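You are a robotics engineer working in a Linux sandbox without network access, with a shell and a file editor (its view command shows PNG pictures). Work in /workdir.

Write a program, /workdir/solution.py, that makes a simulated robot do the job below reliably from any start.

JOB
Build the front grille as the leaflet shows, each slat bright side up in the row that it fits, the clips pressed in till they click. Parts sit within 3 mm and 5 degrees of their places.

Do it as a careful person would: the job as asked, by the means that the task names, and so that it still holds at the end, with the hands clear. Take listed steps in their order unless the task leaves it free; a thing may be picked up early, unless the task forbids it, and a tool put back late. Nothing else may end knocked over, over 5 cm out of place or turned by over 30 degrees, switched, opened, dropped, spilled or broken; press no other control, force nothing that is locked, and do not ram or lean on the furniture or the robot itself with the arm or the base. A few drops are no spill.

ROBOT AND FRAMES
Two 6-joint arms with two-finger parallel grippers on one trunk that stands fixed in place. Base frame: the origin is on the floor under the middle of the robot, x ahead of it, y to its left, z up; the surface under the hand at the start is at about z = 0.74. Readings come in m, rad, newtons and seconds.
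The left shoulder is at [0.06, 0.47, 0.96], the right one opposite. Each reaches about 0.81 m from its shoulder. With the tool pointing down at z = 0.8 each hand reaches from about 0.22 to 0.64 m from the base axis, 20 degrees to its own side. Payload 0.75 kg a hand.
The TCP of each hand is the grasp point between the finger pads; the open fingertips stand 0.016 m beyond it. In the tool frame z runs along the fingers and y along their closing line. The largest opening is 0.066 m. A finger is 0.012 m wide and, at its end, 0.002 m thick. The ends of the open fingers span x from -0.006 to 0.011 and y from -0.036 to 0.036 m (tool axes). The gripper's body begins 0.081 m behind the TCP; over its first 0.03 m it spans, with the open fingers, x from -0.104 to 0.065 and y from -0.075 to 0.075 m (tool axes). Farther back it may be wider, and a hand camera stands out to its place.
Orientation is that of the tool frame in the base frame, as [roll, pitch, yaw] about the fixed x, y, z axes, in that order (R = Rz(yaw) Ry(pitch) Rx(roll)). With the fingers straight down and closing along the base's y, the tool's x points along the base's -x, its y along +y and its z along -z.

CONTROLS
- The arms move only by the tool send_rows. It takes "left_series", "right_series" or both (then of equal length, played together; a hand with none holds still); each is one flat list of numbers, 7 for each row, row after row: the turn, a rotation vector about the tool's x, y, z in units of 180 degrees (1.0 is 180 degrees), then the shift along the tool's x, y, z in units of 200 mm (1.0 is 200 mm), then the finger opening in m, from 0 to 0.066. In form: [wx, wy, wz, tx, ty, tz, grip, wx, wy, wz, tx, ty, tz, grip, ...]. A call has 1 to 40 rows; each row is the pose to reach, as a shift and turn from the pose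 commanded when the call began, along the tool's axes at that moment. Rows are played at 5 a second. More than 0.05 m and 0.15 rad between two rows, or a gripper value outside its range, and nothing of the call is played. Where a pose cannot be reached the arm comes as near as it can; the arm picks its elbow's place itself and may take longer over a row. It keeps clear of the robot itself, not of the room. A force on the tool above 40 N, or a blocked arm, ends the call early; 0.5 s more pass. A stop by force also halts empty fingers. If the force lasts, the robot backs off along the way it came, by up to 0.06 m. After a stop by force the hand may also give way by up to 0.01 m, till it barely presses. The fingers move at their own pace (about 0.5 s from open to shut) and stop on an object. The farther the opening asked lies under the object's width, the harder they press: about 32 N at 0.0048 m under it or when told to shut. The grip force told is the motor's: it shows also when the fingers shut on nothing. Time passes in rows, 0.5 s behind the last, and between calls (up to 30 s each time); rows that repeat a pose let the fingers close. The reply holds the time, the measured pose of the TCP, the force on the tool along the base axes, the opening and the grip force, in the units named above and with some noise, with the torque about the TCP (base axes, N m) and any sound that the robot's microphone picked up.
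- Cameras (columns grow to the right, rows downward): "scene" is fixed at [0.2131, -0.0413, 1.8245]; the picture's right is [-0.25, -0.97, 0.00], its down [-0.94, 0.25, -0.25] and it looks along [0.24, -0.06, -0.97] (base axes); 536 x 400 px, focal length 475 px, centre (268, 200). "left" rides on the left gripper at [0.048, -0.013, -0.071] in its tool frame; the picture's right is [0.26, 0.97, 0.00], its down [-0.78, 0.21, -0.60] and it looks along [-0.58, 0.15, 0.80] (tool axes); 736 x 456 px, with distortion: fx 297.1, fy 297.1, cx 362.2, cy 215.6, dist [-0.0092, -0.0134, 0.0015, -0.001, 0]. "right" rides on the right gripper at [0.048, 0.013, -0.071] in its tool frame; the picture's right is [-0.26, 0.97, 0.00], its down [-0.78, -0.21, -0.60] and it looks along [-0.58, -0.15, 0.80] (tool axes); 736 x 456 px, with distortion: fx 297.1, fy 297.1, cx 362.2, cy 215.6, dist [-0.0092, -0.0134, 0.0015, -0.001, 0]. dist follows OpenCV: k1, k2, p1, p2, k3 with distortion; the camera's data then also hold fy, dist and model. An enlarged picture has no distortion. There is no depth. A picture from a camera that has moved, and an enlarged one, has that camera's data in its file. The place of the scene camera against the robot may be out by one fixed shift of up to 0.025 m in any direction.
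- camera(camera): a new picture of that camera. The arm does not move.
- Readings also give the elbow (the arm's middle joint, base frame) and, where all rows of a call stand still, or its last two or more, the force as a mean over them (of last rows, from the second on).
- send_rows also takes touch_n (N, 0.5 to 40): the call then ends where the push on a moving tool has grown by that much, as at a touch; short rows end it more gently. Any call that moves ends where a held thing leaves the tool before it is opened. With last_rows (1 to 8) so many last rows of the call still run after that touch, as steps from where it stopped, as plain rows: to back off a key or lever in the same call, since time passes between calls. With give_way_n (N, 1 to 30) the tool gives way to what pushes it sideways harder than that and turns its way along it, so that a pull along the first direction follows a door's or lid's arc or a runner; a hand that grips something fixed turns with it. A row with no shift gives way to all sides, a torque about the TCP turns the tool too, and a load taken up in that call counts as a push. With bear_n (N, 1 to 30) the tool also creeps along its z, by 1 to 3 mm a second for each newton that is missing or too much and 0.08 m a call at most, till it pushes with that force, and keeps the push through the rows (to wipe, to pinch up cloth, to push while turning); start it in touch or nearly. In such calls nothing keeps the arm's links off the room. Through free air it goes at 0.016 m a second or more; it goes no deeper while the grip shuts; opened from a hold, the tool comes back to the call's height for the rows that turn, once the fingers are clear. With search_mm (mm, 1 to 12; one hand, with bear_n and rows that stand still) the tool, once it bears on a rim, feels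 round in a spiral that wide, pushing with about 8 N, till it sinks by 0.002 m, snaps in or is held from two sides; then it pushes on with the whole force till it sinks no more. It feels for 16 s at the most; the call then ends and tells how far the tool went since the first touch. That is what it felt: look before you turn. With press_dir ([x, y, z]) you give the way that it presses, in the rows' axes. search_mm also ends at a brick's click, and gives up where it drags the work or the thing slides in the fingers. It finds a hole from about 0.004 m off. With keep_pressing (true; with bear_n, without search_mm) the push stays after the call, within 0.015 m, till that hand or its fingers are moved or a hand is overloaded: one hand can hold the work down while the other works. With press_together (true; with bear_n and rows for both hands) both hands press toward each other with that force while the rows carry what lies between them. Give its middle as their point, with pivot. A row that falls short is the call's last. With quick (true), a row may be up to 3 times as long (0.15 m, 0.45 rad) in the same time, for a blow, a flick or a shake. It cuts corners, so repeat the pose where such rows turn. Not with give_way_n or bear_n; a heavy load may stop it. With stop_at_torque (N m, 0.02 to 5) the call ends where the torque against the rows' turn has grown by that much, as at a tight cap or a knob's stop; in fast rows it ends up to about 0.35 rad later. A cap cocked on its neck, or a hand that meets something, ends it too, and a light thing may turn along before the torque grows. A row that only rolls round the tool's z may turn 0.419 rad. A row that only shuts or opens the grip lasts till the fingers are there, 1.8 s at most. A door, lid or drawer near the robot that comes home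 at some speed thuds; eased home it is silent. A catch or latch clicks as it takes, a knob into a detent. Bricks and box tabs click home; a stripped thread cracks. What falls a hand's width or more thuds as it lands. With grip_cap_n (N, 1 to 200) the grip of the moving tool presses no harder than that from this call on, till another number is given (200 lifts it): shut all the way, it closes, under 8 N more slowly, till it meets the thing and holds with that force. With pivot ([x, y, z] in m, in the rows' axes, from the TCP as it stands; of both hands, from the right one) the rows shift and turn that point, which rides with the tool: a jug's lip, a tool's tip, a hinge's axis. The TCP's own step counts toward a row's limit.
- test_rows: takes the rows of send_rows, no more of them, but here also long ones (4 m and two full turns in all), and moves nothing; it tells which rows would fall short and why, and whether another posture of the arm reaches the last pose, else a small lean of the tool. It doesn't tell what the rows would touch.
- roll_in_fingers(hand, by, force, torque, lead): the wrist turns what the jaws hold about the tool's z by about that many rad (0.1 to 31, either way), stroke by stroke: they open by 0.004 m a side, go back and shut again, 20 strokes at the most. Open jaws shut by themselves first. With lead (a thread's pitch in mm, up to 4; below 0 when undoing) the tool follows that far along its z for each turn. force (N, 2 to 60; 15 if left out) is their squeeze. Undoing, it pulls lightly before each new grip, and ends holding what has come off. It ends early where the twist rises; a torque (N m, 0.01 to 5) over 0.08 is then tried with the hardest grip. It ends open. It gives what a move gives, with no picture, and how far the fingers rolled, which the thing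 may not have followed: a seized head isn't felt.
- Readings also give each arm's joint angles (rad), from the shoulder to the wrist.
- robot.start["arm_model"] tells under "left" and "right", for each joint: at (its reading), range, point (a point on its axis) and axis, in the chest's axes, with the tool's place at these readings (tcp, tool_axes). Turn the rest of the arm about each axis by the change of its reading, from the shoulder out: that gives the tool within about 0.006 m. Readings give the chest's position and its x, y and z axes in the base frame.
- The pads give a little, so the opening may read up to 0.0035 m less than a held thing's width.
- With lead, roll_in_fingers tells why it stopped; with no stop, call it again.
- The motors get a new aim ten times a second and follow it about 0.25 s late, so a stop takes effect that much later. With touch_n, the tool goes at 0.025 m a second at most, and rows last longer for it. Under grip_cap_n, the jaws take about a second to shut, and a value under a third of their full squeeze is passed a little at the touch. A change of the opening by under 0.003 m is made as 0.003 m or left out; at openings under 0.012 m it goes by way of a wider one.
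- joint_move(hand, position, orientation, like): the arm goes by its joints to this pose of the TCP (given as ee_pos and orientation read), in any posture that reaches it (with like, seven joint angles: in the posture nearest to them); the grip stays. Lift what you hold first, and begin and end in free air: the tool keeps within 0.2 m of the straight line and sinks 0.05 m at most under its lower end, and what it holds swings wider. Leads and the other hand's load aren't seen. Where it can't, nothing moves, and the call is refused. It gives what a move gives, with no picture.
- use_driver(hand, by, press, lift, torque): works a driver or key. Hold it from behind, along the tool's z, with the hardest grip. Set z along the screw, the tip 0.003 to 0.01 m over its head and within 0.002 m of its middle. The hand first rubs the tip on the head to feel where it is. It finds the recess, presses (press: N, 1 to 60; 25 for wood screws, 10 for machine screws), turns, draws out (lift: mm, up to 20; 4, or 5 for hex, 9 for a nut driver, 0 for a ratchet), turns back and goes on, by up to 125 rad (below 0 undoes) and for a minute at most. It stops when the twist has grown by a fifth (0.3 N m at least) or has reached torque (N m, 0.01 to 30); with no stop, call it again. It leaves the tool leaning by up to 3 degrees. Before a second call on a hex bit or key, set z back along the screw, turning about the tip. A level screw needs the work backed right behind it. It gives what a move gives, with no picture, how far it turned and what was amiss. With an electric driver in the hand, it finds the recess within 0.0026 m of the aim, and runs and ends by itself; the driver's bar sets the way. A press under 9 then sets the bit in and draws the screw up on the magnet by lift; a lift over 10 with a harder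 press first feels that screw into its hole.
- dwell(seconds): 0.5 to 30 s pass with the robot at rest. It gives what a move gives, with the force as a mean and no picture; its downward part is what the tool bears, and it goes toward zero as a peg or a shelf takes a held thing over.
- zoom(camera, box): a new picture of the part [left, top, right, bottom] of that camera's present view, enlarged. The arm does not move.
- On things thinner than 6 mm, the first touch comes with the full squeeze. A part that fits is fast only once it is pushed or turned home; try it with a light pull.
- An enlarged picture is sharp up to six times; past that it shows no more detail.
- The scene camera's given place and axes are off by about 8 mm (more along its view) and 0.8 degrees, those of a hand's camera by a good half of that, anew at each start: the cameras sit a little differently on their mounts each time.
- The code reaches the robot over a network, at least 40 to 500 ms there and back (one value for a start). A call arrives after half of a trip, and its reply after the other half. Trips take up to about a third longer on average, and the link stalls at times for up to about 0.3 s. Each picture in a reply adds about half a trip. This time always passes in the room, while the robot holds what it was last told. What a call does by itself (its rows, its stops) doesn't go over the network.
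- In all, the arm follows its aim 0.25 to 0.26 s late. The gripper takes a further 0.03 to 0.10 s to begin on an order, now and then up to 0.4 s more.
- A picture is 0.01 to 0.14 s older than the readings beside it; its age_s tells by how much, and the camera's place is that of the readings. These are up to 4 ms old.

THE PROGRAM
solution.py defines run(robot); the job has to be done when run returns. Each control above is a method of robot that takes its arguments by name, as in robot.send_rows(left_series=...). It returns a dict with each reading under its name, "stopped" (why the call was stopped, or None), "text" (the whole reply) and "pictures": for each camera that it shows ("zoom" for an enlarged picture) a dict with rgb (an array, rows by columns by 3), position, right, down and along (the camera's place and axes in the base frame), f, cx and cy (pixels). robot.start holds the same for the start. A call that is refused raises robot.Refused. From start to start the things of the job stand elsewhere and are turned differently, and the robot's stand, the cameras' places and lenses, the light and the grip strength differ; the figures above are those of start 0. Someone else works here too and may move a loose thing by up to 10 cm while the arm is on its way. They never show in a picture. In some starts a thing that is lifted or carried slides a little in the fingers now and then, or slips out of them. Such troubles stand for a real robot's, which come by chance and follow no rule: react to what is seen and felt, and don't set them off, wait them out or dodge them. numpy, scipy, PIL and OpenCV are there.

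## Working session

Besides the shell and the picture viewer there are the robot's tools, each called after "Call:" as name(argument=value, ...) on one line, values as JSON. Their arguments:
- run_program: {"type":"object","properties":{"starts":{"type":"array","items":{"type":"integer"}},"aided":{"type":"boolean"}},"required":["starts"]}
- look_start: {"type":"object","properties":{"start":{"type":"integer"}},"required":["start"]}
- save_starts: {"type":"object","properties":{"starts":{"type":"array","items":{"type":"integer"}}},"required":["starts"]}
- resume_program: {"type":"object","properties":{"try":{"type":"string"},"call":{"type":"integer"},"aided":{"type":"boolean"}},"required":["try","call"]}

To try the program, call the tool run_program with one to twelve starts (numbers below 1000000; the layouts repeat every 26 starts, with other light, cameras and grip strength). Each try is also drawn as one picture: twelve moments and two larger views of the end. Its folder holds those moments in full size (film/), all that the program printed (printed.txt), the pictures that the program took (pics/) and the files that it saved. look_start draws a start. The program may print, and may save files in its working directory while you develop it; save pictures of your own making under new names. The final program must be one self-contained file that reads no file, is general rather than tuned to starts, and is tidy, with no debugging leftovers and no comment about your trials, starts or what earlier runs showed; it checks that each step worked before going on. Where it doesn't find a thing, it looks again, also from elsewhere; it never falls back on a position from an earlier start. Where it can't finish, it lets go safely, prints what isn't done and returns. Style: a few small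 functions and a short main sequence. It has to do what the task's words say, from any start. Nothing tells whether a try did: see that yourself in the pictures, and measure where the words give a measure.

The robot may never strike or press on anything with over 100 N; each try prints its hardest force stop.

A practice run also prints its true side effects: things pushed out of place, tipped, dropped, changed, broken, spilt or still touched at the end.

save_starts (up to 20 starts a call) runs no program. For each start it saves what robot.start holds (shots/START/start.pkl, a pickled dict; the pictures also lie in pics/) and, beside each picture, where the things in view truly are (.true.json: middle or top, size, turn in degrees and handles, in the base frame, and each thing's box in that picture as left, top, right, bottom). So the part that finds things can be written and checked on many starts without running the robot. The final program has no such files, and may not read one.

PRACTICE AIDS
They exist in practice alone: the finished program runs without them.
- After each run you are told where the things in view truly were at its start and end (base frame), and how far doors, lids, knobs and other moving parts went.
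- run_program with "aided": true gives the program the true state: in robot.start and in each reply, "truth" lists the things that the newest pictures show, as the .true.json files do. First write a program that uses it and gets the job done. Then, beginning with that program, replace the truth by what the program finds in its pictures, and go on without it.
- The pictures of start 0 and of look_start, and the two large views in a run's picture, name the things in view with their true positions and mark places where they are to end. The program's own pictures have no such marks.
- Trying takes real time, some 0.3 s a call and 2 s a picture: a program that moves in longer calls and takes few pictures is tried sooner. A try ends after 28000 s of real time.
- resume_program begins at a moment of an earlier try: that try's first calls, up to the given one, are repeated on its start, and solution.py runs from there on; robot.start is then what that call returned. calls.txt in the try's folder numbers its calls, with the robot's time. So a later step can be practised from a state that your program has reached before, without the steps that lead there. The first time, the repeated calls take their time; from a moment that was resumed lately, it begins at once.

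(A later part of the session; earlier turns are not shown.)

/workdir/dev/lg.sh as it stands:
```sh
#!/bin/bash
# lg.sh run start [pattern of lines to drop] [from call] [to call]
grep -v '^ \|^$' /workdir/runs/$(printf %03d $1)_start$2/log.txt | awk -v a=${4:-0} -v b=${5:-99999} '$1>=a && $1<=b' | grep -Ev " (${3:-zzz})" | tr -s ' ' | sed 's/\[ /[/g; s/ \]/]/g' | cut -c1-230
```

```bash
cd /workdir && dev/lg.sh 68 1060 'things|around|hint' 610 1135 | cut -c1-200 | head -190
```

```text
611 settle [1.4 -0.6 0.1 5.1 -1.5 0.9]
614 press 10.0 [1.2 1.6 -1.6] [-0.1, 2.3, 11.9] [-0.6 -2.7] [0. 0. -1.] 1
615 ===== clip 3 0
621 surround 0.77 [0.2 0.2 -0.6 -0.1 -6.7 0.7]
621 SEATED [0.1 -0.1 -1.3 -1.2]
635 clip 0.89 0.65 [629.4 -135.7 13.9] [0.33 -0.91 0.24]
635 hardness [15.6]
647 clip 0.99 0.72 [590.2 25.3 8.4] [0.82 -0.52 0.23]
647 clip 0.67 0.23 [580.1 35.2 5.5] [-0.58 0.8 -0.14]
647 hardness [15.6, 4.1]
647 near left 699.0 [3.7 0. 6.6] 4.1 0.029 [-40.6 66.2 5.6]
657 settle [-0.2 -0.1 0.2 1.3 -3. -2.2]
658 miss [1.1 -0. 0.5] 1.1
659 pinched 17.2
661 dragged 17.2 [1.2 -0.7 -0.3]
672 surround 0.75 [-0.3 0.4 -0.3 -7.9 -6.8 -0.4]
672 SEATED [1.8 -1.2 -2.1 0.3]
676 head [0.95]
680 head [0.81]
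680 ===== clip 3 1
686 surround 0.77 [0.3 -0.4 -0.5 -3.5 -4.7 0.5]
686 SEATED [0.6 -0.7 -1.5 -0.4]
700 clip 0.89 0.66 [629.3 -135.5 13.9] [0.33 -0.91 0.24]
700 hardness [15.3]
710 clip 0.98 0.77 [542.5 92.5 8.3] [0.78 -0.58 0.23]
710 clip 0.69 0.24 [533.3 102.9 4.9] [-0.49 0.83 -0.26]
710 hardness [15.3, 1.8]
710 plan 16.5 l [4.5 0. -13.] 90 c6.4 0.019; r [0. 0. 0.3] 11 c0.0 None; r [0. 0. 0.3] 11 c0.2 0.026;
718 settle [-1. 0.8 -1.6 1.9 8.9 2.7]
719 miss [1.7 -0.1 -0.4] 1.6
720 grip 5 6.2 10.1 1646.2
721 grip 200 6.2 10.6 1647.3
721 closed left 6.2 6.6 [-0.7 0.1 0.6 -1.9 -3.7 0.]
723 stand 0.0
726 held 0.77 0.64 [-1.5 -0.5] 1 [0.4 -0.6]
726 plan 9.9 l [4.1 0. -15.3] 88 c0.0 None; r [0. 0. 0.3] 11 c0.0 None; r [0. 0. 0.3] 11 c0.2 0.026;
734 settle [-0.9 0.2 -0.1 3. 1.8 3.5]
735 miss [0.3 0.1 1.] 1.1
736 grip 5 17.2 4.3 1684.2
737 grip 200 16.4 24.3 1685.4
737 closed right 16.4 17.0 [0. -0.7 -1.3 0.1 -1.8 0.2]
743 held 0.75 0.6 [0.4 1.4] -2 [0.2 0.4]
743 plan 0.1 r [0.5 -0. 0.3] 10 c0.0 None; r [0.5 -0. 0.3] 10 c0.1 0.026;
747 settle [-0.1 -0.5 1. 0.9 -5.9 3.3]
763 low -3.3 0.2,0.1,0.2 0.6,0.0,0.5 0.2,0.0,-0.1 0.4,0.0,-0.2 0.2,0.2,0.3 0.4,0.2,0.9 0.5,0.1,-0.2 0.1,0.3,-0.2 0.4,0.4,-0.1 0.1,0.4,0.2 0.2,0.3,-0.5 0.2,0.3,-0.2 0.5,0.2,-0.3 0.4,0.2,-0.4 0.3,0.3,-0
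774 surround 0.76 [0. -0.4 -0.3 -5.5 -5.9 2.4]
774 SEATED [1.3 -0.8 -1.7 0.]
777 head [0.42]
782 settle [-0.8 0.5 -0.3 0.6 0. 4.4]
785 press 10.0 [1.4 -0.5 -1.4] [-1.3, -2.8, 21.3] [-1.9 0.] [0. 0. -1.] 1
786 ===== clip 4 0
792 surround 0.76 [0.1 0.3 -0.5 -5.9 -4.2 -0.7]
792 SEATED [1. -1.3 -1.8 -0.]
806 clip 0.87 0.67 [629.4 -135.9 14.1] [0.33 -0.91 0.25]
806 hardness [15.5]
806 shifts 13.5 None 13.6 [-60. -180.] 13.7 [-30. -100.] 13.8 [-60. -100.] [15.5]
806 plan 49.1 r [-4.4 0. -14.] 77 c38.9 0.019; l [0. 0. 0.3] 11 c0.0 None; l [0. 0. 0.3] 11 c0.2 0.026;
814 settle [0.3 -1. -0.5 -1.2 -0.8 -1.2]
815 miss [-1. -2.2 -5.5] 3.9
819 settle [-0.8 0.6 -0.4 1. 4.1 -2.]
820 miss [-1.5 0.7 -5.3] 4.1
824 settle [-1.4 1.3 0.6 2.8 -5.5 6.6]
825 miss [-2.2 -0.6 -5.5] 3.7
829 settle [-3.1 2.8 -0.3 -1.7 1.4 8.4]
830 miss [-6.3 4.7 -6.] 8.5
831 TROUBLE the fingers did not get hold of the part 
839 surround 0.77 [-0.7 -0.4 -0.6 -4.4 -2.4 -3.4]
839 SEATED [0.5 -1.2 -1.4 -0.1]
843 head [0.95]
843 ===== clip 4 1
850 surround 0.78 [-0.1 -0.2 -0.4 -2.6 -1. -1.1]
850 SEATED [0.1 -0.8 -0.9 -0.1]
864 clip 0.89 0.64 [640.9 -127. 13.7] [0.49 -0.83 0.27]
864 clip 0.67 0.19 [637.7 -113. 7.1] [-0.29 0.96 0.04]
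864 hardness [24.9]
864 shifts 11.1 [-60. -180.] 11.4 [-60. -100.] 11.9 [-30. -180.] 12.6 [0. -100.] [24.9]
872 settle [1. 1. 3.3 7.2 -2.6 -0.4]
873 miss [-0.7 -0.4 -2.5] 2.6
877 settle [0. -0.1 0.5 7. -3.7 2.3]
878 miss [-0.3 -0.9 -0.7] 0.9
879 pinched 16.0
882 dragged 16.0 [0.3 0.1 -0.3]
892 surround 0.75 [0.4 0.3 -0.4 -7.4 -6.5 2.]
892 SEATED [1.6 -1.2 -2.1 0.1]
896 head [0.96]
896 ===== clip 4 2
903 surround 0.76 [-0.2 -0.1 -0.3 -4.5 -6. -1.9]
903 SEATED [1.2 -0.6 -1.5 -0.1]
917 clip 0.97 0.7 [581.8 -306.6 13.7] [0.57 -0.79 0.23]
917 hardness [9.1]
917 plan 31.3 r [-0. -2. 5.] 90 c23.1 0.03; l [0. 0. 0.3] 11 c0.0 None; l [0. 0. 0.3] 11 c0.2 0.026;
926 settle [-0.6 -0.7 -0.9 2.1 5.3 0.5]
927 miss [-1.7 -0.5 -2.1] 2.5
931 settle [-0. 0.8 0.8 0.9 -4. -1.]
932 miss [0. 1. 0.1] 0.9
933 grip 5 18.7 5.5 2224.3
934 STOP send_rows stopped in row 2 (right hand): the force on the tool passed its limit at 40 N (the readings are from after the stop); the commanded pose is now the measured one
934 grip 200 12.5 0.0 2225.4
934 closed right 12.5 9.8 [3.8 -1. -1. -2.7 4.9 -0.9]
935 TROUBLE the part slipped out of the fingers 
945 surround 0.77 [0. -0. -0.4 -3. -5.8 0.1]
945 SEATED [0.7 -0.5 -1.4 -0.5]
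949 head [0.97]
949 ===== clip 4 3
956 surround 0.77 [-0.2 -0.1 -0.5 -3.3 -1.1 1.4]
956 SEATED [0.2 -1. -1.1 -0.1]
970 clip 0.99 0.73 [620.1 -313.1 8.6] [-0.96 0.14 0.23]
970 clip 0.69 0.24 [626.6 -310.7 0.1] [0.97 -0.16 -0.16]
970 hardness [1.2]
970 plan 24.8 r [4.4 0. -14.] 77 c14.1 0.022; l [0. 0. 1.1] 24 c0.0 None; l [0. 0. 1.1] 24 c0.7 0.026;
978 settle [-1.9 -0.6 -1.8 -1.9 8.5 2.]
979 miss [-0.5 -0.4 -1.5] 1.6
980 grip 5 6.6 5.0 2349.7
981 grip 200 6.6 5.3 2350.9
981 closed right 6.6 6.6 [-1.6 -0.3 -0.3 -4. -6.5 -2.2]
983 stand 0.0
983 TROUBLE the clip is askew in the fingers 
995 surround 0.77 [0.3 -0.1 -0.6 0.9 -3.5 -0.5]
995 SEATED [-0.4 -0.2 -0.9 -1.1]
999 head [0.97]
999 ===== clip 4 4
1006 surround 0.76 [-0.1 0.4 -0.3 -4.2 -4.3 0.2]
1006 SEATED [0.9 -0.7 -1.3 -0.1]
1020 clip 0.99 0.81 [485.9 -352. 8.5] [0.48 0.84 0.23]
1020 clip 0.69 0.25 [481.8 -364.9 4.6] [-0.13 -0.95 -0.27]
1020 hardness [0.5]
1020 plan 12.5 r [3.2 0. 2.6] 53 c8.0 0.029; r [3.2 0. 2.6] 53 c4.4 0.026;
1028 settle [0.6 -0.5 0.1 3. -0.3 -0.5]
1029 miss [-2.2 -1.7 -0.6] 2.7
1033 settle [-0.1 0.2 -0.2 1.4 3. -1.1]
1034 miss [1.5 1.5 0.7] 2.2
1038 settle [1.5 0.1 0.2 2.5 -5.1 -2.5]
1039 miss [2.7 0.7 0.3] 2.2
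1040 grip 5 17.2 3.8 2498.2
1041 grip 200 16.4 29.1 2499.4
1041 closed right 16.4 17.0 [0. -0.2 -1.5 -1.4 -7.3 0.2]
1043 stand 0.0
1046 held 0.74 0.57 [-0.4 -0.] 0 [-0.4 -0.6]
1046 plan 4.3 r [4.1 -0. 1.3] 52 c0.0 None; r [4.1 -0. 1.3] 52 c4.3 0.026;
1050 settle [-1.2 0.2 0.4 0. 2.1 2.1]
1066 low -0.6 -1.5,-0.2,-0.7 -1.1,-0.8,-0.3 -1.0,-1.1,-0.3 -0.3,-0.7,-0.2 0.2,-0.2,0.2 0.3,0.1,-1.6 -0.6,0.6,0.6 -0.0,0.2,-0.6 0.2,0.3,-0.4 0.2,0.2,-0.5 0.1,0.3,0.1 0.1,0.3,-0.6 0.3,0.3,-0.2 0.2,0.4,-
1077 surround 0.75 [1.1 0.6 -0.5 -4.3 -6.6 0.1]
1077 SEATED [1. -0.7 -1.7 -0.4]
1081 head [0.38]
1086 settle [1. -1.5 1.5 -5.2 -1.7 -1.3]
1094 press 30.0 [1.3 -1.4 -0.1] [-1.0, 0.4, 19.8] [-6.7 7.] [0.2 -0.1 -1.] 1
1095 ===== the stand 0
1114 settle [-0.1 -0.6 0. -0.4 -0.4 0.1]
1115 miss [-0.5 -0.6 -0.7] 0.9
1116 pinched 16.0
1119 dragged 16.0 [0.3 4.7 0.5]
```

```bash
cd /workdir && python3 dev/sm.py 068 | grep -E '^10' | awk '{n=gsub(/click/,"click"); print $1, n}' | tr '\n' ';'; cp -r src old/src_068
```

```text
1055 4;1056 3;1059 4;1060 4;1061 4;1062 4;1063 4;1064 4;1065 4;1066 4;
```

Call:
run_program(starts=[1067,1068,1069,1070,1071,1072,1073,1074,1075,1076,1077,1078])

```text
start 1067: the program ran to its end; ended at 2056 s after 854 calls; force stops 0; side effects: none; picture: runs/069_start1067/film.png
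truly, at the start (base frame, m): grille frame middle [0.411, -0.13, 0.755], turned -92.0 degrees; shortest grille slat middle [0.44, 0.135, 0.76], turned 0.0 degrees; short grille slat middle [0.456, 0.309, 0.748], turned -174.0 degrees; medium grille slat middle [0.44, 0.095, 0.76], turned 0.0 degrees; long grille slat middle [0.44, 0.175, 0.76], turned 0.0 degrees; longest grille slat middle [0.44, 0.215, 0.76], turned 0.0 degrees; grille surround middle [0.466, -0.547, 0.747], turned -94.0 degrees; push clip middle [0.565, 0.005, 0.766], turned -89.0 degrees; push clip middle [0.569, -0.068, 0.752], turned 176.0 degrees; push clip middle [0.566, -0.105, 0.766], turned -89.0 degrees; push clip middle [0.637, -0.249, 0.747], turned 51.0 degrees; slat rest middle [0.44, 0.175, 0.746], turned 0.0 degrees; clip stand middle [0.566, -0.077, 0.757], turned -89.0 degrees
truly, at the end (base frame, m): grille frame middle [0.414, -0.129, 0.755], turned -92.0 degrees; shortest grille slat middle [0.36, -0.127, 0.756], turned -92.0 degrees; short grille slat middle [0.386, -0.128, 0.756], turned -92.0 degrees; medium grille slat middle [0.413, -0.129, 0.756], turned -92.0 degrees; long grille slat middle [0.441, -0.131, 0.756], turned 88.0 degrees; longest grille slat middle [0.467, -0.132, 0.756], turned 88.0 degrees; grille surround middle [0.414, -0.129, 0.772], turned -92.0 degrees; push clip middle [0.503, 0.02, 0.771], turned -91.0 degrees; push clip middle [0.494, -0.284, 0.771], turned -106.0 degrees; push clip middle [0.332, -0.013, 0.771], turned -56.0 degrees; push clip middle [0.325, -0.241, 0.771], turned 69.0 degrees

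start 1068: the program ran to its end; ended at 1784 s after 784 calls; force stops 0; side effects: none; picture: runs/069_start1068/film.png
truly, at the start (base frame, m): grille frame middle [0.398, -0.108, 0.755], turned -90.0 degrees; shortest grille slat middle [0.514, 0.183, 0.76], turned -1.0 degrees; short grille slat middle [0.464, 0.359, 0.748], turned -174.0 degrees; medium grille slat middle [0.484, 0.13, 0.76], turned -1.0 degrees; long grille slat middle [0.486, 0.21, 0.76], turned -1.0 degrees; longest grille slat middle [0.487, 0.25, 0.76], turned -1.0 degrees; grille surround middle [0.439, -0.549, 0.747], turned 125.0 degrees; push clip middle [0.575, 0.108, 0.747], turned -71.0 degrees; push clip middle [0.548, 0.0, 0.766], turned -89.0 degrees; push clip middle [0.549, -0.055, 0.766], turned -89.0 degrees; push clip middle [0.549, -0.11, 0.766], turned -89.0 degrees; slat rest middle [0.486, 0.21, 0.746], turned -1.0 degrees; clip stand middle [0.548, -0.027, 0.757], turned -89.0 degrees
truly, at the end (base frame, m): grille frame middle [0.399, -0.112, 0.755], turned -90.0 degrees; shortest grille slat middle [0.345, -0.112, 0.756], turned -90.0 degrees; short grille slat middle [0.372, -0.112, 0.756], turned -90.0 degrees; medium grille slat middle [0.399, -0.112, 0.756], turned -90.0 degrees; long grille slat middle [0.426, -0.112, 0.756], turned -90.0 degrees; longest grille slat middle [0.452, -0.112, 0.756], turned -90.0 degrees; grille surround middle [0.399, -0.113, 0.772], turned -90.0 degrees; push clip middle [0.315, -0.227, 0.771], turned 15.0 degrees; push clip middle [0.483, 0.04, 0.771], turned -90.0 degrees; push clip middle [0.485, -0.264, 0.771], turned -106.0 degrees; push clip middle [0.313, 0.001, 0.771], turned -82.0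 degrees

start 1069: the program ran to its end; ended at 2128 s after 962 calls; force stops 0; side effects: none; picture: runs/069_start1069/film.png
truly, at the start (base frame, m): grille frame middle [0.438, -0.104, 0.755], turned -99.0 degrees; shortest grille slat middle [0.49, 0.185, 0.76], turned 0.0 degrees; short grille slat middle [0.489, 0.404, 0.748], turned 26.0 degrees; medium grille slat middle [0.49, 0.145, 0.76], turned 0.0 degrees; long grille slat middle [0.49, 0.225, 0.76], turned 0.0 degrees; longest grille slat middle [0.49, 0.265, 0.76], turned 0.0 degrees; grille surround middle [0.575, -0.546, 0.747], turned -11.0 degrees; push clip middle [0.64, 0.028, 0.747], turned -10.0 degrees; push clip middle [0.617, -0.162, 0.766], turned -82.0 degrees; push clip middle [0.598, -0.204, 0.75], turned -129.0 degrees; push clip middle [0.616, -0.273, 0.752], turned 54.0 degrees; slat rest middle [0.49, 0.225, 0.746], turned 0.0 degrees; clip stand middle [0.621, -0.189, 0.757], turned -82.0 degrees
truly, at the end (base frame, m): grille frame middle [0.44, -0.102, 0.755], turned -99.0 degrees; shortest grille slat middle [0.387, -0.094, 0.756], turned -99.0 degrees; short grille slat middle [0.413, -0.097, 0.756], turned 81.0 degrees; medium grille slat middle [0.44, -0.102, 0.756], turned -99.0 degrees; long grille slat middle [0.466, -0.106, 0.756], turned -99.0 degrees; longest grille slat middle [0.493, -0.111, 0.756], turned 81.0 degrees; grille surround middle [0.44, -0.102, 0.772], turned -99.0 degrees; push clip middle [0.338, -0.201, 0.771], turned 11.0 degrees; push clip middle [0.547, 0.035, 0.771], turned -2.0 degrees
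Setback: the clip is askew in the fingers

start 1070: the program ran to its end; ended at 1902 s after 870 calls; force stops 0; side effects: none; picture: runs/069_start1070/film.png
truly, at the start (base frame, m): grille frame middle [0.392, -0.134, 0.755], turned -89.0 degrees; shortest grille slat middle [0.443, 0.145, 0.76], turned -4.0 degrees; short grille slat middle [0.527, 0.285, 0.748], turned 160.0 degrees; medium grille slat middle [0.44, 0.105, 0.76], turned -4.0 degrees; long grille slat middle [0.446, 0.185, 0.76], turned -4.0 degrees; longest grille slat middle [0.449, 0.225, 0.76], turned -4.0 degrees; grille surround middle [0.517, -0.565, 0.747], turned -147.0 degrees; push clip middle [0.622, 0.029, 0.747], turned 145.0 degrees; push clip middle [0.583, -0.112, 0.752], turned 171.0 degrees; push clip middle [0.569, -0.145, 0.766], turned -108.0 degrees; push clip middle [0.592, -0.261, 0.747], turned 133.0 degrees; slat rest middle [0.446, 0.185, 0.746], turned -4.0 degrees; clip stand middle [0.577, -0.119, 0.757], turned -108.0 degrees
truly, at the end (base frame, m): grille frame middle [0.393, -0.136, 0.755], turned -89.0 degrees; shortest grille slat middle [0.339, -0.137, 0.756], turned -88.0 degrees; short grille slat middle [0.366, -0.137, 0.756], turned 91.0 degrees; medium grille slat middle [0.393, -0.135, 0.756], turned -89.0 degrees; long grille slat middle [0.42, -0.135, 0.756], turned -88.0 degrees; longest grille slat middle [0.447, -0.135, 0.756], turned 91.0 degrees; grille surround middle [0.393, -0.136, 0.772], turned -89.0 degrees; push clip middle [0.311, -0.252, 0.771], turned -72.0 degrees; push clip middle [0.482, -0.285, 0.771], turned -109.0 degrees; push clip middle [0.305, -0.024, 0.771], turned -76.0 degrees;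 push clip middle [0.474, 0.018, 0.771], turned -29.0 degrees

start 1071: the program ran to its end; ended at 1652 s after 798 calls; force stops 0; side effects: none; picture: runs/069_start1071/film.png
truly, at the start (base frame, m): grille frame middle [0.425, -0.113, 0.755], turned -94.0 degrees; shortest grille slat middle [0.416, 0.201, 0.76], turned -9.0 degrees; short grille slat middle [0.434, 0.32, 0.76], turned -9.0 degrees; medium grille slat middle [0.41, 0.161, 0.76], turned -9.0 degrees; long grille slat middle [0.422, 0.241, 0.76], turned -9.0 degrees; longest grille slat middle [0.428, 0.28, 0.76], turned -9.0 degrees; grille surround middle [0.499, -0.449, 0.747], turned 180.0 degrees; push clip middle [0.614, -0.02, 0.766], turned -90.0 degrees; push clip middle [0.614, -0.075, 0.766], turned -90.0 degrees; push clip middle [0.615, -0.13, 0.766], turned -90.0 degrees; push clip middle [0.579, -0.262, 0.747], turned 1.0 degrees; slat rest middle [0.422, 0.241, 0.746], turned -9.0 degrees; clip stand middle [0.614, -0.103, 0.757], turned -90.0 degrees
truly, at the end (base frame, m): grille frame middle [0.429, -0.109, 0.755], turned -94.0 degrees; shortest grille slat middle [0.375, -0.106, 0.756], turned 86.0 degrees; short grille slat middle [0.401, -0.107, 0.756], turned 86.0 degrees; medium grille slat middle [0.428, -0.11, 0.756], turned -94.0 degrees; long grille slat middle [0.455, -0.112, 0.756], turned 86.0 degrees; longest grille slat middle [0.482, -0.114, 0.756], turned 86.0 degrees; grille surround middle [0.429, -0.109, 0.772], turned -94.0 degrees; push clip middle [0.525, 0.036, 0.771], turned -93.0 degrees; push clip middle [0.352, 0.011, 0.771], turned -64.0 degrees; push clip middle [0.502, -0.267, 0.771], turned -93.0 degrees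; push clip middle [0.335, -0.217, 0.771], turned -82.0 degrees

start 1072: the program ran to its end; ended at 2078 s after 969 calls; force stops 0; side effects: none; picture: runs/069_start1072/film.png
truly, at the start (base frame, m): grille frame middle [0.446, -0.086, 0.755], turned -85.0 degrees; shortest grille slat middle [0.414, 0.229, 0.76], turned -4.0 degrees; short grille slat middle [0.422, 0.349, 0.76], turned -4.0 degrees; medium grille slat middle [0.411, 0.189, 0.76], turned -4.0 degrees; long grille slat middle [0.417, 0.269, 0.76], turned -4.0 degrees; longest grille slat middle [0.42, 0.309, 0.76], turned -4.0 degrees; grille surround middle [0.485, -0.438, 0.747], turned 178.0 degrees; push clip middle [0.604, 0.002, 0.749], turned -23.0 degrees; push clip middle [0.585, -0.238, 0.747], turned 178.0 degrees; push clip middle [0.623, -0.264, 0.747], turned 164.0 degrees; slat rest middle [0.417, 0.269, 0.746], turned -4.0 degrees; clip stand middle [0.62, -0.1, 0.757], turned -90.0 degrees
truly, at the end (base frame, m): grille frame middle [0.447, -0.086, 0.755], turned -85.0 degrees; shortest grille slat middle [0.393, -0.091, 0.756], turned 96.0 degrees; short grille slat middle [0.419, -0.088, 0.756], turned 95.0 degrees; medium grille slat middle [0.447, -0.087, 0.756], turned 95.0 degrees; long grille slat middle [0.474, -0.084, 0.756], turned 95.0 degrees; longest grille slat middle [0.5, -0.082, 0.756], turned 95.0 degrees; grille surround middle [0.447, -0.086, 0.772], turned -85.0 degrees; push clip middle [0.546, -0.229, 0.771], turned -43.0 degrees; push clip middle [0.351, 0.02, 0.771], turned -53.0 degrees; push clip middle [0.517, 0.073, 0.771], turned 50.0 degrees; push clip middle [0.373, -0.208, 0.771], turned -131.0 degrees

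start 1073: the program ran to its end; ended at 1514 s after 758 calls; force stops 0; side effects: none; picture: runs/069_start1073/film.png
truly, at the start (base frame, m): grille frame middle [0.445, -0.113, 0.755], turned -91.0 degrees; shortest grille slat middle [0.491, 0.236, 0.76], turned 11.0 degrees; short grille slat middle [0.449, 0.445, 0.755], turned -31.0 degrees; medium grille slat middle [0.499, 0.197, 0.76], turned 11.0 degrees; long grille slat middle [0.483, 0.275, 0.76], turned 11.0 degrees; longest grille slat middle [0.475, 0.315, 0.76], turned 11.0 degrees; grille surround middle [0.593, -0.46, 0.747], turned -170.0 degrees; push clip middle [0.618, 0.06, 0.747], turned -29.0 degrees; push clip middle [0.631, -0.098, 0.766], turned -75.0 degrees; push clip middle [0.645, -0.152, 0.766], turned -75.0 degrees; push clip middle [0.659, -0.205, 0.766], turned -75.0 degrees; slat rest middle [0.483, 0.275, 0.746], turned 11.0 degrees; clip stand middle [0.638, -0.125, 0.757], turned -75.0 degrees
truly, at the end (base frame, m): grille frame middle [0.446, -0.116, 0.755], turned -91.0 degrees; shortest grille slat middle [0.392, -0.115, 0.756], turned -91.0 degrees; short grille slat middle [0.419, -0.115, 0.756], turned 89.0 degrees; medium grille slat middle [0.446, -0.115, 0.756], turned -91.0 degrees; long grille slat middle [0.473, -0.117, 0.756], turned 89.0 degrees; longest grille slat middle [0.5, -0.117, 0.756], turned 89.0 degrees; grille surround middle [0.446, -0.116, 0.772], turned -91.0 degrees; push clip middle [0.533, 0.035, 0.771], turned 109.0 degrees; push clip middle [0.529, -0.269, 0.771], turned -76.0 degrees; push clip middle [0.363, 0.0, 0.771], turned -26.0 degrees; push clip middle [0.359, -0.229, 0.771], turned -75.0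 degrees

start 1074: the program ran to its end; ended at 2952 s after 1294 calls; force stops 0; side effects: none; picture: runs/069_start1074/film.png
truly, at the start (base frame, m): grille frame middle [0.417, -0.087, 0.755], turned -84.0 degrees; shortest grille slat middle [0.522, 0.175, 0.76], turned 178.0 degrees; short grille slat middle [0.47, 0.396, 0.748], turned -27.0 degrees; medium grille slat middle [0.441, 0.151, 0.76], turned -1.0 degrees; long grille slat middle [0.442, 0.231, 0.76], turned -1.0 degrees; longest grille slat middle [0.442, 0.271, 0.76], turned -1.0 degrees; grille surround middle [0.648, -0.423, 0.747], turned 0.0 degrees; push clip middle [0.576, 0.012, 0.747], turned -93.0 degrees; push clip middle [0.636, -0.114, 0.752], turned -70.0 degrees; push clip middle [0.637, -0.136, 0.752], turned -18.0 degrees; push clip middle [0.625, -0.21, 0.752], turned 63.0 degrees; slat rest middle [0.442, 0.231, 0.746], turned -1.0 degrees; clip stand middle [0.644, -0.122, 0.757], turned -92.0 degrees
truly, at the end (base frame, m): grille frame middle [0.418, -0.088, 0.755], turned -83.0 degrees; shortest grille slat middle [0.364, -0.094, 0.756], turned 97.0 degrees; short grille slat middle [0.39, -0.09, 0.756], turned 97.0 degrees; medium grille slat middle [0.418, -0.088, 0.756], turned -83.0 degrees; long grille slat middle [0.444, -0.084, 0.756], turned 97.0 degrees; longest grille slat middle [0.471, -0.081, 0.756], turned 97.0 degrees; grille surround middle [0.418, -0.088, 0.772], turned -83.0 degrees; push clip middle [0.319, 0.016, 0.771], turned 46.0 degrees; push clip middle [0.347, -0.211, 0.771], turned -60.0 degrees; push clip middle [0.52, -0.228, 0.771], turned 177.0 degrees; push clip middle [0.484, 0.073, 0.771], turned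 -175.0 degrees
Setback: the fingers did not get hold of the part
Setback: the fingers did not get hold of the part
Setback: the fingers did not get hold of the part
Setback: the fingers did not get hold of the part
Setback: the fingers did not get hold of the part

start 1075: the program ran to its end; ended at 1470 s after 763 calls; force stops 0; side effects: none; picture: runs/069_start1075/film.png
truly, at the start (base frame, m): grille frame middle [0.367, 0.008, 0.755], turned -91.0 degrees; shortest grille slat middle [0.456, 0.327, 0.76], turned 9.0 degrees; short grille slat middle [0.436, 0.465, 0.756], turned -178.0 degrees; medium grille slat middle [0.463, 0.288, 0.76], turned 9.0 degrees; long grille slat middle [0.449, 0.367, 0.76], turned 9.0 degrees; longest grille slat middle [0.443, 0.406, 0.76], turned 9.0 degrees; grille surround middle [0.463, -0.355, 0.747], turned 175.0 degrees; push clip middle [0.541, 0.1, 0.747], turned -32.0 degrees; push clip middle [0.552, -0.015, 0.766], turned -96.0 degrees; push clip middle [0.546, -0.069, 0.766], turned -96.0 degrees; push clip middle [0.541, -0.124, 0.766], turned -96.0 degrees; clip stand middle [0.549, -0.042, 0.757], turned -96.0 degrees; slat rest middle [0.449, 0.367, 0.746], turned 9.0 degrees
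truly, at the end (base frame, m): grille frame middle [0.368, 0.006, 0.755], turned -91.0 degrees; shortest grille slat middle [0.314, 0.007, 0.756], turned -91.0 degrees; short grille slat middle [0.341, 0.007, 0.756], turned 89.0 degrees; medium grille slat middle [0.368, 0.006, 0.756], turned -91.0 degrees; long grille slat middle [0.395, 0.006, 0.756], turned -91.0 degrees; longest grille slat middle [0.422, 0.005, 0.756], turned -91.0 degrees; grille surround middle [0.369, 0.006, 0.772], turned -91.0 degrees; push clip middle [0.456, 0.156, 0.771], turned 140.0 degrees; push clip middle [0.285, 0.121, 0.771], turned -36.0 degrees; push clip middle [0.451, -0.147, 0.771], turned -71.0 degrees; push clip middle [0.281, -0.107, 0.771], turned -42.0 degrees

start 1076: the program ran to its end; ended at 1893 s after 919 calls; force stops 0; side effects: none; picture: runs/069_start1076/film.png
truly, at the start (base frame, m): grille frame middle [0.385, 0.045, 0.755], turned -81.0 degrees; shortest grille slat middle [0.477, 0.347, 0.76], turned -6.0 degrees; short grille slat middle [0.43, 0.524, 0.748], turned 2.0 degrees; medium grille slat middle [0.473, 0.308, 0.76], turned -6.0 degrees; long grille slat middle [0.481, 0.387, 0.76], turned -6.0 degrees; longest grille slat middle [0.485, 0.427, 0.76], turned -6.0 degrees; grille surround middle [0.476, -0.414, 0.747], turned 11.0 degrees; push clip middle [0.599, 0.155, 0.747], turned 83.0 degrees; push clip middle [0.603, 0.054, 0.752], turned -177.0 degrees; push clip middle [0.613, -0.018, 0.766], turned -86.0 degrees; slat rest middle [0.481, 0.387, 0.746], turned -6.0 degrees; clip stand middle [0.611, 0.009, 0.757], turned -86.0 degrees
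truly, at the end (base frame, m): grille frame middle [0.385, 0.047, 0.755], turned -81.0 degrees; shortest grille slat middle [0.332, 0.04, 0.756], turned -81.0 degrees; short grille slat middle [0.359, 0.044, 0.756], turned -81.0 degrees; medium grille slat middle [0.385, 0.048, 0.756], turned -81.0 degrees; long grille slat middle [0.412, 0.052, 0.756], turned -81.0 degrees; longest grille slat middle [0.438, 0.056, 0.756], turned -81.0 degrees; grille surround middle [0.385, 0.047, 0.772], turned -81.0 degrees; push clip middle [0.319, -0.079, 0.771], turned -38.0 degrees; push clip middle [0.446, 0.21, 0.771], turned 172.0 degrees; push clip middle [0.284, 0.147, 0.771], turned 0.0 degrees
Setback: the part slipped out of the fingers

start 1077: the program ran to its end; ended at 1898 s after 865 calls; force stops 0; side effects: none; picture: runs/069_start1077/film.png
truly, at the start (base frame, m): grille frame middle [0.405, -0.167, 0.755], turned -95.0 degrees; shortest grille slat middle [0.448, 0.176, 0.76], turned -15.0 degrees; short grille slat middle [0.479, 0.292, 0.76], turned -15.0 degrees; medium grille slat middle [0.438, 0.137, 0.76], turned -15.0 degrees; long grille slat middle [0.459, 0.214, 0.76], turned -15.0 degrees; longest grille slat middle [0.469, 0.253, 0.76], turned -15.0 degrees; grille surround middle [0.555, -0.559, 0.747], turned 6.0 degrees; push clip middle [0.569, -0.054, 0.747], turned -52.0 degrees; push clip middle [0.605, -0.174, 0.752], turned 130.0 degrees; push clip middle [0.604, -0.229, 0.766], turned -77.0 degrees; push clip middle [0.631, -0.259, 0.752], turned 130.0 degrees; clip stand middle [0.598, -0.203, 0.757], turned -77.0 degrees; slat rest middle [0.459, 0.214, 0.746], turned -15.0 degrees
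truly, at the end (base frame, m): grille frame middle [0.405, -0.168, 0.755], turned -95.0 degrees; shortest grille slat middle [0.352, -0.162, 0.756], turned -95.0 degrees; short grille slat middle [0.378, -0.166, 0.756], turned 85.0 degrees; medium grille slat middle [0.405, -0.167, 0.756], turned -95.0 degrees; long grille slat middle [0.432, -0.169, 0.756], turned -95.0 degrees; longest grille slat middle [0.459, -0.172, 0.756], turned -95.0 degrees; grille surround middle [0.405, -0.168, 0.772], turned -95.0 degrees; push clip middle [0.504, -0.024, 0.771], turned 105.0 degrees; push clip middle [0.31, -0.274, 0.771], turned 11.0 degrees; push clip middle [0.331, -0.046, 0.771], turned -42.0 degrees; push clip middle [0.476, -0.326, 0.771], turned 53.0 degrees

start 1078: the program ran to its end; ended at 1838 s after 860 calls; force stops 0; side effects: none; picture: runs/069_start1078/film.png
truly, at the start (base frame, m): grille frame middle [0.383, -0.077, 0.755], turned -92.0 degrees; shortest grille slat middle [0.511, 0.201, 0.76], turned 7.0 degrees; short grille slat middle [0.442, 0.444, 0.748], turned 179.0 degrees; medium grille slat middle [0.516, 0.161, 0.76], turned 7.0 degrees; long grille slat middle [0.506, 0.24, 0.76], turned 7.0 degrees; longest grille slat middle [0.501, 0.28, 0.76], turned 7.0 degrees; grille surround middle [0.507, -0.501, 0.747], turned -150.0 degrees; push clip middle [0.6, 0.049, 0.747], turned -29.0 degrees; push clip middle [0.577, -0.047, 0.752], turned 54.0 degrees; push clip middle [0.612, -0.109, 0.766], turned -60.0 degrees; push clip middle [0.64, -0.156, 0.766], turned -60.0 degrees; slat rest middle [0.506, 0.24, 0.746], turned 7.0 degrees; clip stand middle [0.599, -0.085, 0.757], turned -60.0 degrees
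truly, at the end (base frame, m): grille frame middle [0.385, -0.08, 0.755], turned -92.0 degrees; shortest grille slat middle [0.331, -0.077, 0.756], turned -92.0 degrees; short grille slat middle [0.357, -0.078, 0.756], turned -92.0 degrees; medium grille slat middle [0.385, -0.08, 0.756], turned -92.0 degrees; long grille slat middle [0.412, -0.082, 0.756], turned -92.0 degrees; longest grille slat middle [0.438, -0.081, 0.756], turned -92.0 degrees; grille surround middle [0.385, -0.08, 0.772], turned -92.0 degrees; push clip middle [0.475, 0.068, 0.771], turned 87.0 degrees; push clip middle [0.295, -0.191, 0.771], turned -178.0 degrees; push clip middle [0.464, -0.235, 0.771], turned -64.0 degrees; push clip middle [0.304, 0.037, 0.771], turned -33.0 degrees
```

```bash
cd /workdir; cat dev/sm.py; cat > dev/cl.py <<'E'
import sys,glob,re
for d in sorted(glob.glob('/workdir/runs/%03d_start*'%int(sys.argv[1]))):
    t=open(d+'/log.txt').read()
    pr=re.findall(r'^\d+ press .* (\d+)$',t,flags=re.M)
    tries=re.findall(r'===== (.*) (\d+)$',t,flags=re.M)
    print(d.split('start')[-1], int(d.split('start')[-1])%26,'press clicks',''.join(pr),'max try',max(int(b) for a,b in tries), 'notdone' if 'Not done' in open(d+'/printed.txt').read() else '', re.findall(r'HEARD.*|heard.*',t)[:8])
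E
python3 dev/cl.py 68; python3 dev/cl.py 69; python3 dev/sm.py 069 1074 1076 | cut -c1-1200
```

```text
# sm.py run [starts]: short summary of full runs
import sys,glob,re,pickle,os
n=int(sys.argv[1]); dirs=sorted(glob.glob('/workdir/runs/%03d_start*'%n),key=lambda d:int(d.split('start')[1]))
for d in dirs:
    s=int(d.split('start')[1])
    if sys.argv[2:] and str(s) not in sys.argv[2:]: continue
    out=[]
    for l in open(d+'/log.txt'):
        w=l.split(None,1)
        if len(w)<2: continue
        if w[1].startswith('====='):
            m=w[1].split(); out.append('| %s%s@%s'%(m[1][0]+m[2][0] if m[1]!='the' else 'S',"'"*int(m[-1]),w[0]))
        elif w[1].startswith('TROUBLE'): out.append('T(%s)'%w[1][8:45].strip())
        elif w[1].startswith('STOP'): out.append('STOP(%s)'%re.sub(r'.*?\): ','',w[1])[:32].strip())
        elif w[1].startswith('frame moved'): out.append('FRAME MOVED')
        elif w[1].startswith('shifts'): out.append('SHIFT(%s)'%re.sub(r' +',' ',w[1][7:27]))
        elif w[1].startswith('cannot'): out.append('nolook')
        elif w[1].startswith('plan'): out.append('p%.0f/%d'%(float(w[1].split()[1]),w[1].count(';')-2))
        elif w[1].startswith('press'): out.append('click' if w[1].strip().endswith('1') else 'NOCLICK')
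        elif 'Error' in l: out.append(l.strip())
    print(s,s%26,' '.join(out)); print('   ',open(d+'/printed.txt').read().strip()[-200:])
1055 15 press clicks 1111 max try 2  []
1056 16 press clicks 1111 max try 1  []
1059 19 press clicks 1111 max try 1  []
1060 20 press clicks 1111 max try 4  []
1061 21 press clicks 1111 max try 2  []
1062 22 press clicks 1111 max try 0  []
1063 23 press clicks 1111 max try 1  []
1064 24 press clicks 1111 max try 1  []
1065 25 press clicks 1111 max try 1  []
1066 0 press clicks 1111 max try 0  []
1067 1 press clicks 1111 max try 0  []
1068 2 press clicks 1111 max try 0  []
1069 3 press clicks 1111 max try 1  []
1070 4 press clicks 1111 max try 1  []
1071 5 press clicks 1111 max try 0  []
1072 6 press clicks 1111 max try 1  []
1073 7 press clicks 1111 max try 0  []
1074 8 press clicks 1111 max try 3  []
1075 9 press clicks 1111 max try 0  []
1076 10 press clicks 1111 max try 1  []
1077 11 press clicks 1111 max try 0  []
1078 12 press clicks 1111 max try 1  []
1074 8 | s1@89 p10/0 p6/0 | s2@141 p8/0 p7/0 | s3@197 p21/0 p4/0 | s4@248 p17/0 p5/0 | s5@304 p6/0 p2/0 | S@355 p1/0 p1/0 | c1@399 p8/0 p2/0 p2/0 p2/0 p2/0 p2/0 click | c2@557 p16/0 p4/0 click | c3@655 p21/1 T(the fingers did not get hold of the p) | c3'@713 p25/1 T(the fingers did not get hold of the p) | c3''@780 p22/1 T(the fingers did not get hold of the p) | c3'''@832 SHIFT(16.5 None 17.0 [ -30) p42/1 p14/1 p5/0 click | c4@969 SHIFT(10.6 None 10.6 [ -30) p36/0 T(the fingers did not get hold of the p) | c4'@1039 SHIFT(9.2 [ -60. -100.] 9.) | c4''@1122 p37/0 T(the fingers did not get hold of the p) | c4'''@1174 p13/0 p5/0 click | S@1255
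    
Setback: the fingers did not get hold of the part
Setback: the fingers did not get hold of the part
Setback: the fingers did not get hold of the part
Setback: the fingers did not get hold of the part
1076 10 | s1@88 p1/0 p0/0 | s2@143 p0/0 p1/0 | s3@192 p0/0 p1/0 | s4@246 p0/0 p0/0 | s5@295 p0/0 p0/0 | S@344 p1/0 STOP(the held thing left the tool; th) T(the part slipped out of the fingers) | S'@376 p2/0 p1/0 | c1@421 p13/0 p1/0 click | c2@514 p22/0 p3/0 click | c3@600 p18/1 p12/1 p0/0 click | c4@710 SHIFT(7.1 [-60. 100.] 7.3 ) | c4'@762 p35/2 p16/2 p8/1 p0/0 click | S@877
    Setback: the part slipped out of the fingers
```

```bash
cd /workdir && cat src/h_hands.py
```

```text
# ---------------------------------------------------------------- handling parts

GENTLE, FIRM = 5, 200


def close_on(arm, part, tool, grasp, slack=0.004):
    """Shuts the fingers for a grasp meant for the pose tool; the pads centre the part, the rest stays."""
    for force in (GENTLE, FIRM) if part.is_clip else (FIRM,):
        arm.set_grip(0, grip_cap_n=force)
        LOG('grip', force, mm(arm.width), arm.reply[arm.side + '_finger_force'], arm.reply['t'])
    held = inv(grasp.pose)
    shift = step_to(held, inv(arm.tool()) @ tool @ held)
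    LOG('closed', arm.side, mm(arm.width), mm(grasp.width), mm(shift))
    if arm.width < SHUT or abs(arm.width - grasp.width) > slack:
        arm.set_grip(max(arm.width, grasp.width) + 0.008)
        return False
    arm.load, arm.grasp = part, grasp._replace(pose=inv(stepped(held, shift * [1, 0, 1, 0, 1, 0])))
    return True


def let_go(arm):
    arm.load = None
    arm.set_grip(max(arm.width, arm.grasp.width) + 0.009)


def check_grip(arm):
    if arm.width < SHUT:
        arm.load = None
        raise Trouble("the part slipped out of the fingers")


def lifts_stand(bench, arm):
    """Whether the hand's camera sees the clip stand elsewhere than in its place on the table."""
    if "stand" not in bench.things:
        return False
    view = arm.look().without(bench.things["stand"][1], STAND_SOLIDS, 10)
    yellow = cv2.erode(np.uint8((yellowness(view) > 0.55) & (view.light > 30)), np.ones((3, 3)))
    LOG('stand', round(100 * yellow.mean(), 2))
    return yellow.mean() > 0.004


def come_down(bench, part, T, take):
    """Looks that the part is still at T and brings the open fingers round it; tells whether they got there."""
    arm, tool = take.arm, take.tool
    q = arm.solve(raised(tool, 0.04) @ pose(-0.05 * Z), LEEWAY / 2)
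    view = bench.look_from(arm, arm.solve(raised(tool, LIFT), LEEWAY) if q is None else q)
    if part.shown and not shows(view, T, part.shown):
        raise Trouble("the part is no longer where it was seen")
    arm.set_grip(take.opening)
    along_pads = unit(tool[2, 1] * tool[:3, 1] - Z)
    return arm.close_in(lambda: tool, 0.028 * along_pads) < 0.007


def pick(bench, part, T, take):
    arm, tool = take.arm, take.tool
    held = come_down(bench, part, T, take) and close_on(arm, part, tool, take.grasp, 0.03 if part.is_clip else 0.004)
    arm.slide(raised(tool, LIFT), 0.008)
    if not held:
        raise Trouble("the fingers did not get hold of the part")
    check_grip(arm)
    if part.is_clip and lifts_stand(bench, arm):
        arm.slide(tool, 0.005)
        let_go(arm)
        arm.slide(raised(tool, LIFT), 0.008)
        raise Trouble("the stand came up with the clip")
    return arm


def drag(bench, part, T, take, end, force):
    """Pinches the part, draws it over the table till the hand is at end, and lets go."""
    arm = take.arm
    if come_down(bench, part, T, take):
        arm.set_grip(0, grip_cap_n=force)
        LOG('pinched', mm(arm.width))
        try:
            if arm.width > SHUT:
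                arm.slide(raised(take.tool, (end - take.tool)[2, 3]), 0.003)
                arm.slide(end, 0.004)
                LOG('dragged', mm(arm.width), mm(step_to(arm.tool(), end)[:3]))
        finally:
            arm.set_grip(max(arm.width + 0.009, take.opening))
    arm.slide(raised(arm.tool(), LIFT), 0.008)


def inspect_clip(bench, arm):
    """Makes known how the clip lies in the fingers."""
    if not -0.002 < arm.width - arm.grasp.width < 0:
        raise Trouble("the clip is askew in the fingers")
    for view in itertools.islice(bench.side_views(arm), 3):
        check_grip(arm)
        held = measure_held(view, arm.tool(), inv(arm.grasp.pose))
        if held is not None:
            arm.grasp = arm.grasp._replace(pose=inv(held))
            return
    raise Trouble("the clip is not to be seen in the fingers")


def hand_over(bench, giver, hold):
    def target():
        giver.take(taker.reply)
        return giver.tool() @ inv(giving) @ taking

    part, taker, (giving, taking) = giver.load, hold.arm, hold.tool
    bench.park(taker)
    bench.travel(giver, giver.solve(giving))
    giver.rest()
    check_grip(giver)
    taker.set_grip(hold.grasp.width + 0.012)
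    bench.travel(taker, taker.solve(target() @ pose(-0.06 * Z), LEEWAY))
    held = taker.close_in(target, 0.022 * taking[:3, 2]) < 0.004 and close_on(taker, part, target(), hold.grasp)
    leaver = giver if held else taker
    if held:
        let_go(giver)
    leaver.slide(leaver.tool(leaver.goal) @ pose(-0.05 * Z), 0.008)
    bench.park(leaver)
    if not held:
        raise Trouble("the other hand did not get hold of the part")
    return taker


def lower(arm, tool):
    """Lowers the held part, swaying it past the edges, till it is blocked; returns what is missing."""
    part = arm.load
    trace = []
    corners = itertools.cycle(rectangle(*part.sway) @ (tool @ inv(arm.grasp.pose))[:3, :2].T)
    missing = step_to(tool, arm.tool())[:3]
    for height in np.arange(part.entry + 0.001, -0.006, -0.002):
        lag = missing[2] - height
        sway = (missing[2] > part.entry / 4) * (lag > 0.0045 if part.is_clip else np.clip(lag / 0.006, 1, 1.5))
        aim = pose(sway * next(corners) + height * Z) @ tool
        if arm.solve(aim, LEEWAY) is not None:
            arm.slide(aim, 0.003)
        check_grip(arm)
        missing = step_to(tool, arm.tool())[:3]
        trace.append('%.1f,%.1f,%.1f' % tuple(mm(missing @ OUT['frame'][:3, :3] - part.is_clip * height * Z)))
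        if missing[2] - height > (0.012 if not part.is_clip else 0.009 if missing[2] > part.entry / 4 else 0.004):
            break
    LOG('low', mm(missing[2]), *trace)
    return missing


def insert(bench, arm, tool):
    """Lowers the held part into its place and lets go, unless it is a clip that misses its hole."""
    bench.travel(arm, arm.solve(raised(tool, LIFT), LEEWAY))
    check_grip(arm)
    arm.settle(raised(tool, arm.load.entry + 0.006), tool)
    missing = lower(arm, tool)
    if not arm.load.is_clip or missing[2] < 0.011 and norm(missing[:2]) < 0.006:
        arm.slide(raised(tool, max(0, missing[2] - 0.003)))
        let_go(arm)
    arm.slide(raised(tool, LIFT), 0.008)


def set_down(bench, arm):
    """Lays what the hand holds, as flat as it can, on the barest spot of the table that it reaches."""
    def lowered(tool):
        return raised(tool, TABLE + 0.001 - min(apply(T, body.points)[:, 2].min() for body, T in carried(arm, tool)))

    def cost(tool):
        under = bench.scene.sample(taken, bench.scene.project(apply(tool @ held, arm.load.body.points))[None])
        return 20 * np.nan_to_num(under, nan=1).mean() + norm(tool[:2, 3] - [0.46, 0.6 * arm.shoulder[1]])

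    things, held = bench.obstacles() + [(Body(bench.grille), bench.frame)], inv(arm.grasp.pose)
    taken = sum(cv2.dilate(greyness(bench.scene), np.ones((size, size))) > 0.5 for size in (9, 25)).astype(np.float32)
    spots = grid([0.36, -0.64], [0.62, 0.66], 0, 0.04).reshape(-1, 3)
    flat = min((lowered(DOWN @ turned(Y, lean)) for lean in range(-39, 40, 3)),
               key=lambda tool: apply(tool @ held, arm.load.body.middle)[2] + 0.01 * tool[2, 2])
    for tool in sorted((pose(spot) @ turned(Z, yaw) @ flat for spot in spots for yaw in range(0, 360, 15)), key=cost):
        above = arm.solve(raised(tool, LIFT))
        if above is not None and arm.solve(tool) is not None and gaps(carried(arm, tool), things).min() > 0.03:
            bench.travel(arm, above)
            arm.slide(tool, 0.008)
            let_go(arm)
            arm.slide(raised(tool, LIFT), 0.008)
            return
    raise Trouble("there is no spot to lay the part on")


def press(bench, T):
    """Presses the head of the clip at T with shut fingertips till it clicks or bears the greatest force."""
    hold = min(holds(bench.arms, shut_fingertips(), T, [], [0]), key=lambda hold: hold.cost, default=None)
    if hold is None:
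        raise Trouble("the clip is out of reach")
    arm, tool, clicks, steer = hold.arm, hold.tool, bench.clicks(), 0 * Z
    bench.park(bench.other(arm))
    bench.travel(arm, arm.solve(raised(tool, LIFT)))
    arm.set_grip(0)
    arm.settle(raised(tool, 0.022), tool)
    for depth in np.arange(0.002, 0.06, 0.004):
        aim = pose(steer - depth * Z) @ tool
        if arm.solve(aim, LEEWAY) is None:
            break
        arm.slide(aim, 0.004)
        drift, force = apply(arm.tool(), TIP) - apply(tool, TIP), arm.reply[arm.side + "_wrist_force"]
        if bench.clicks() > clicks or arm.lost or norm(force) > 37 or norm(drift) > 0.0085:
            break
        steer = steer - 1.5 * (drift - drift.clip(-0.001, 0.001)) * [1, 1, 0]
    LOG('press', mm(depth), mm(drift), force, mm(steer[:2]), tool[:3, 2].round(1), bench.clicks() - clicks)
    arm.slide(raised(tool, LIFT), 0.008)
```

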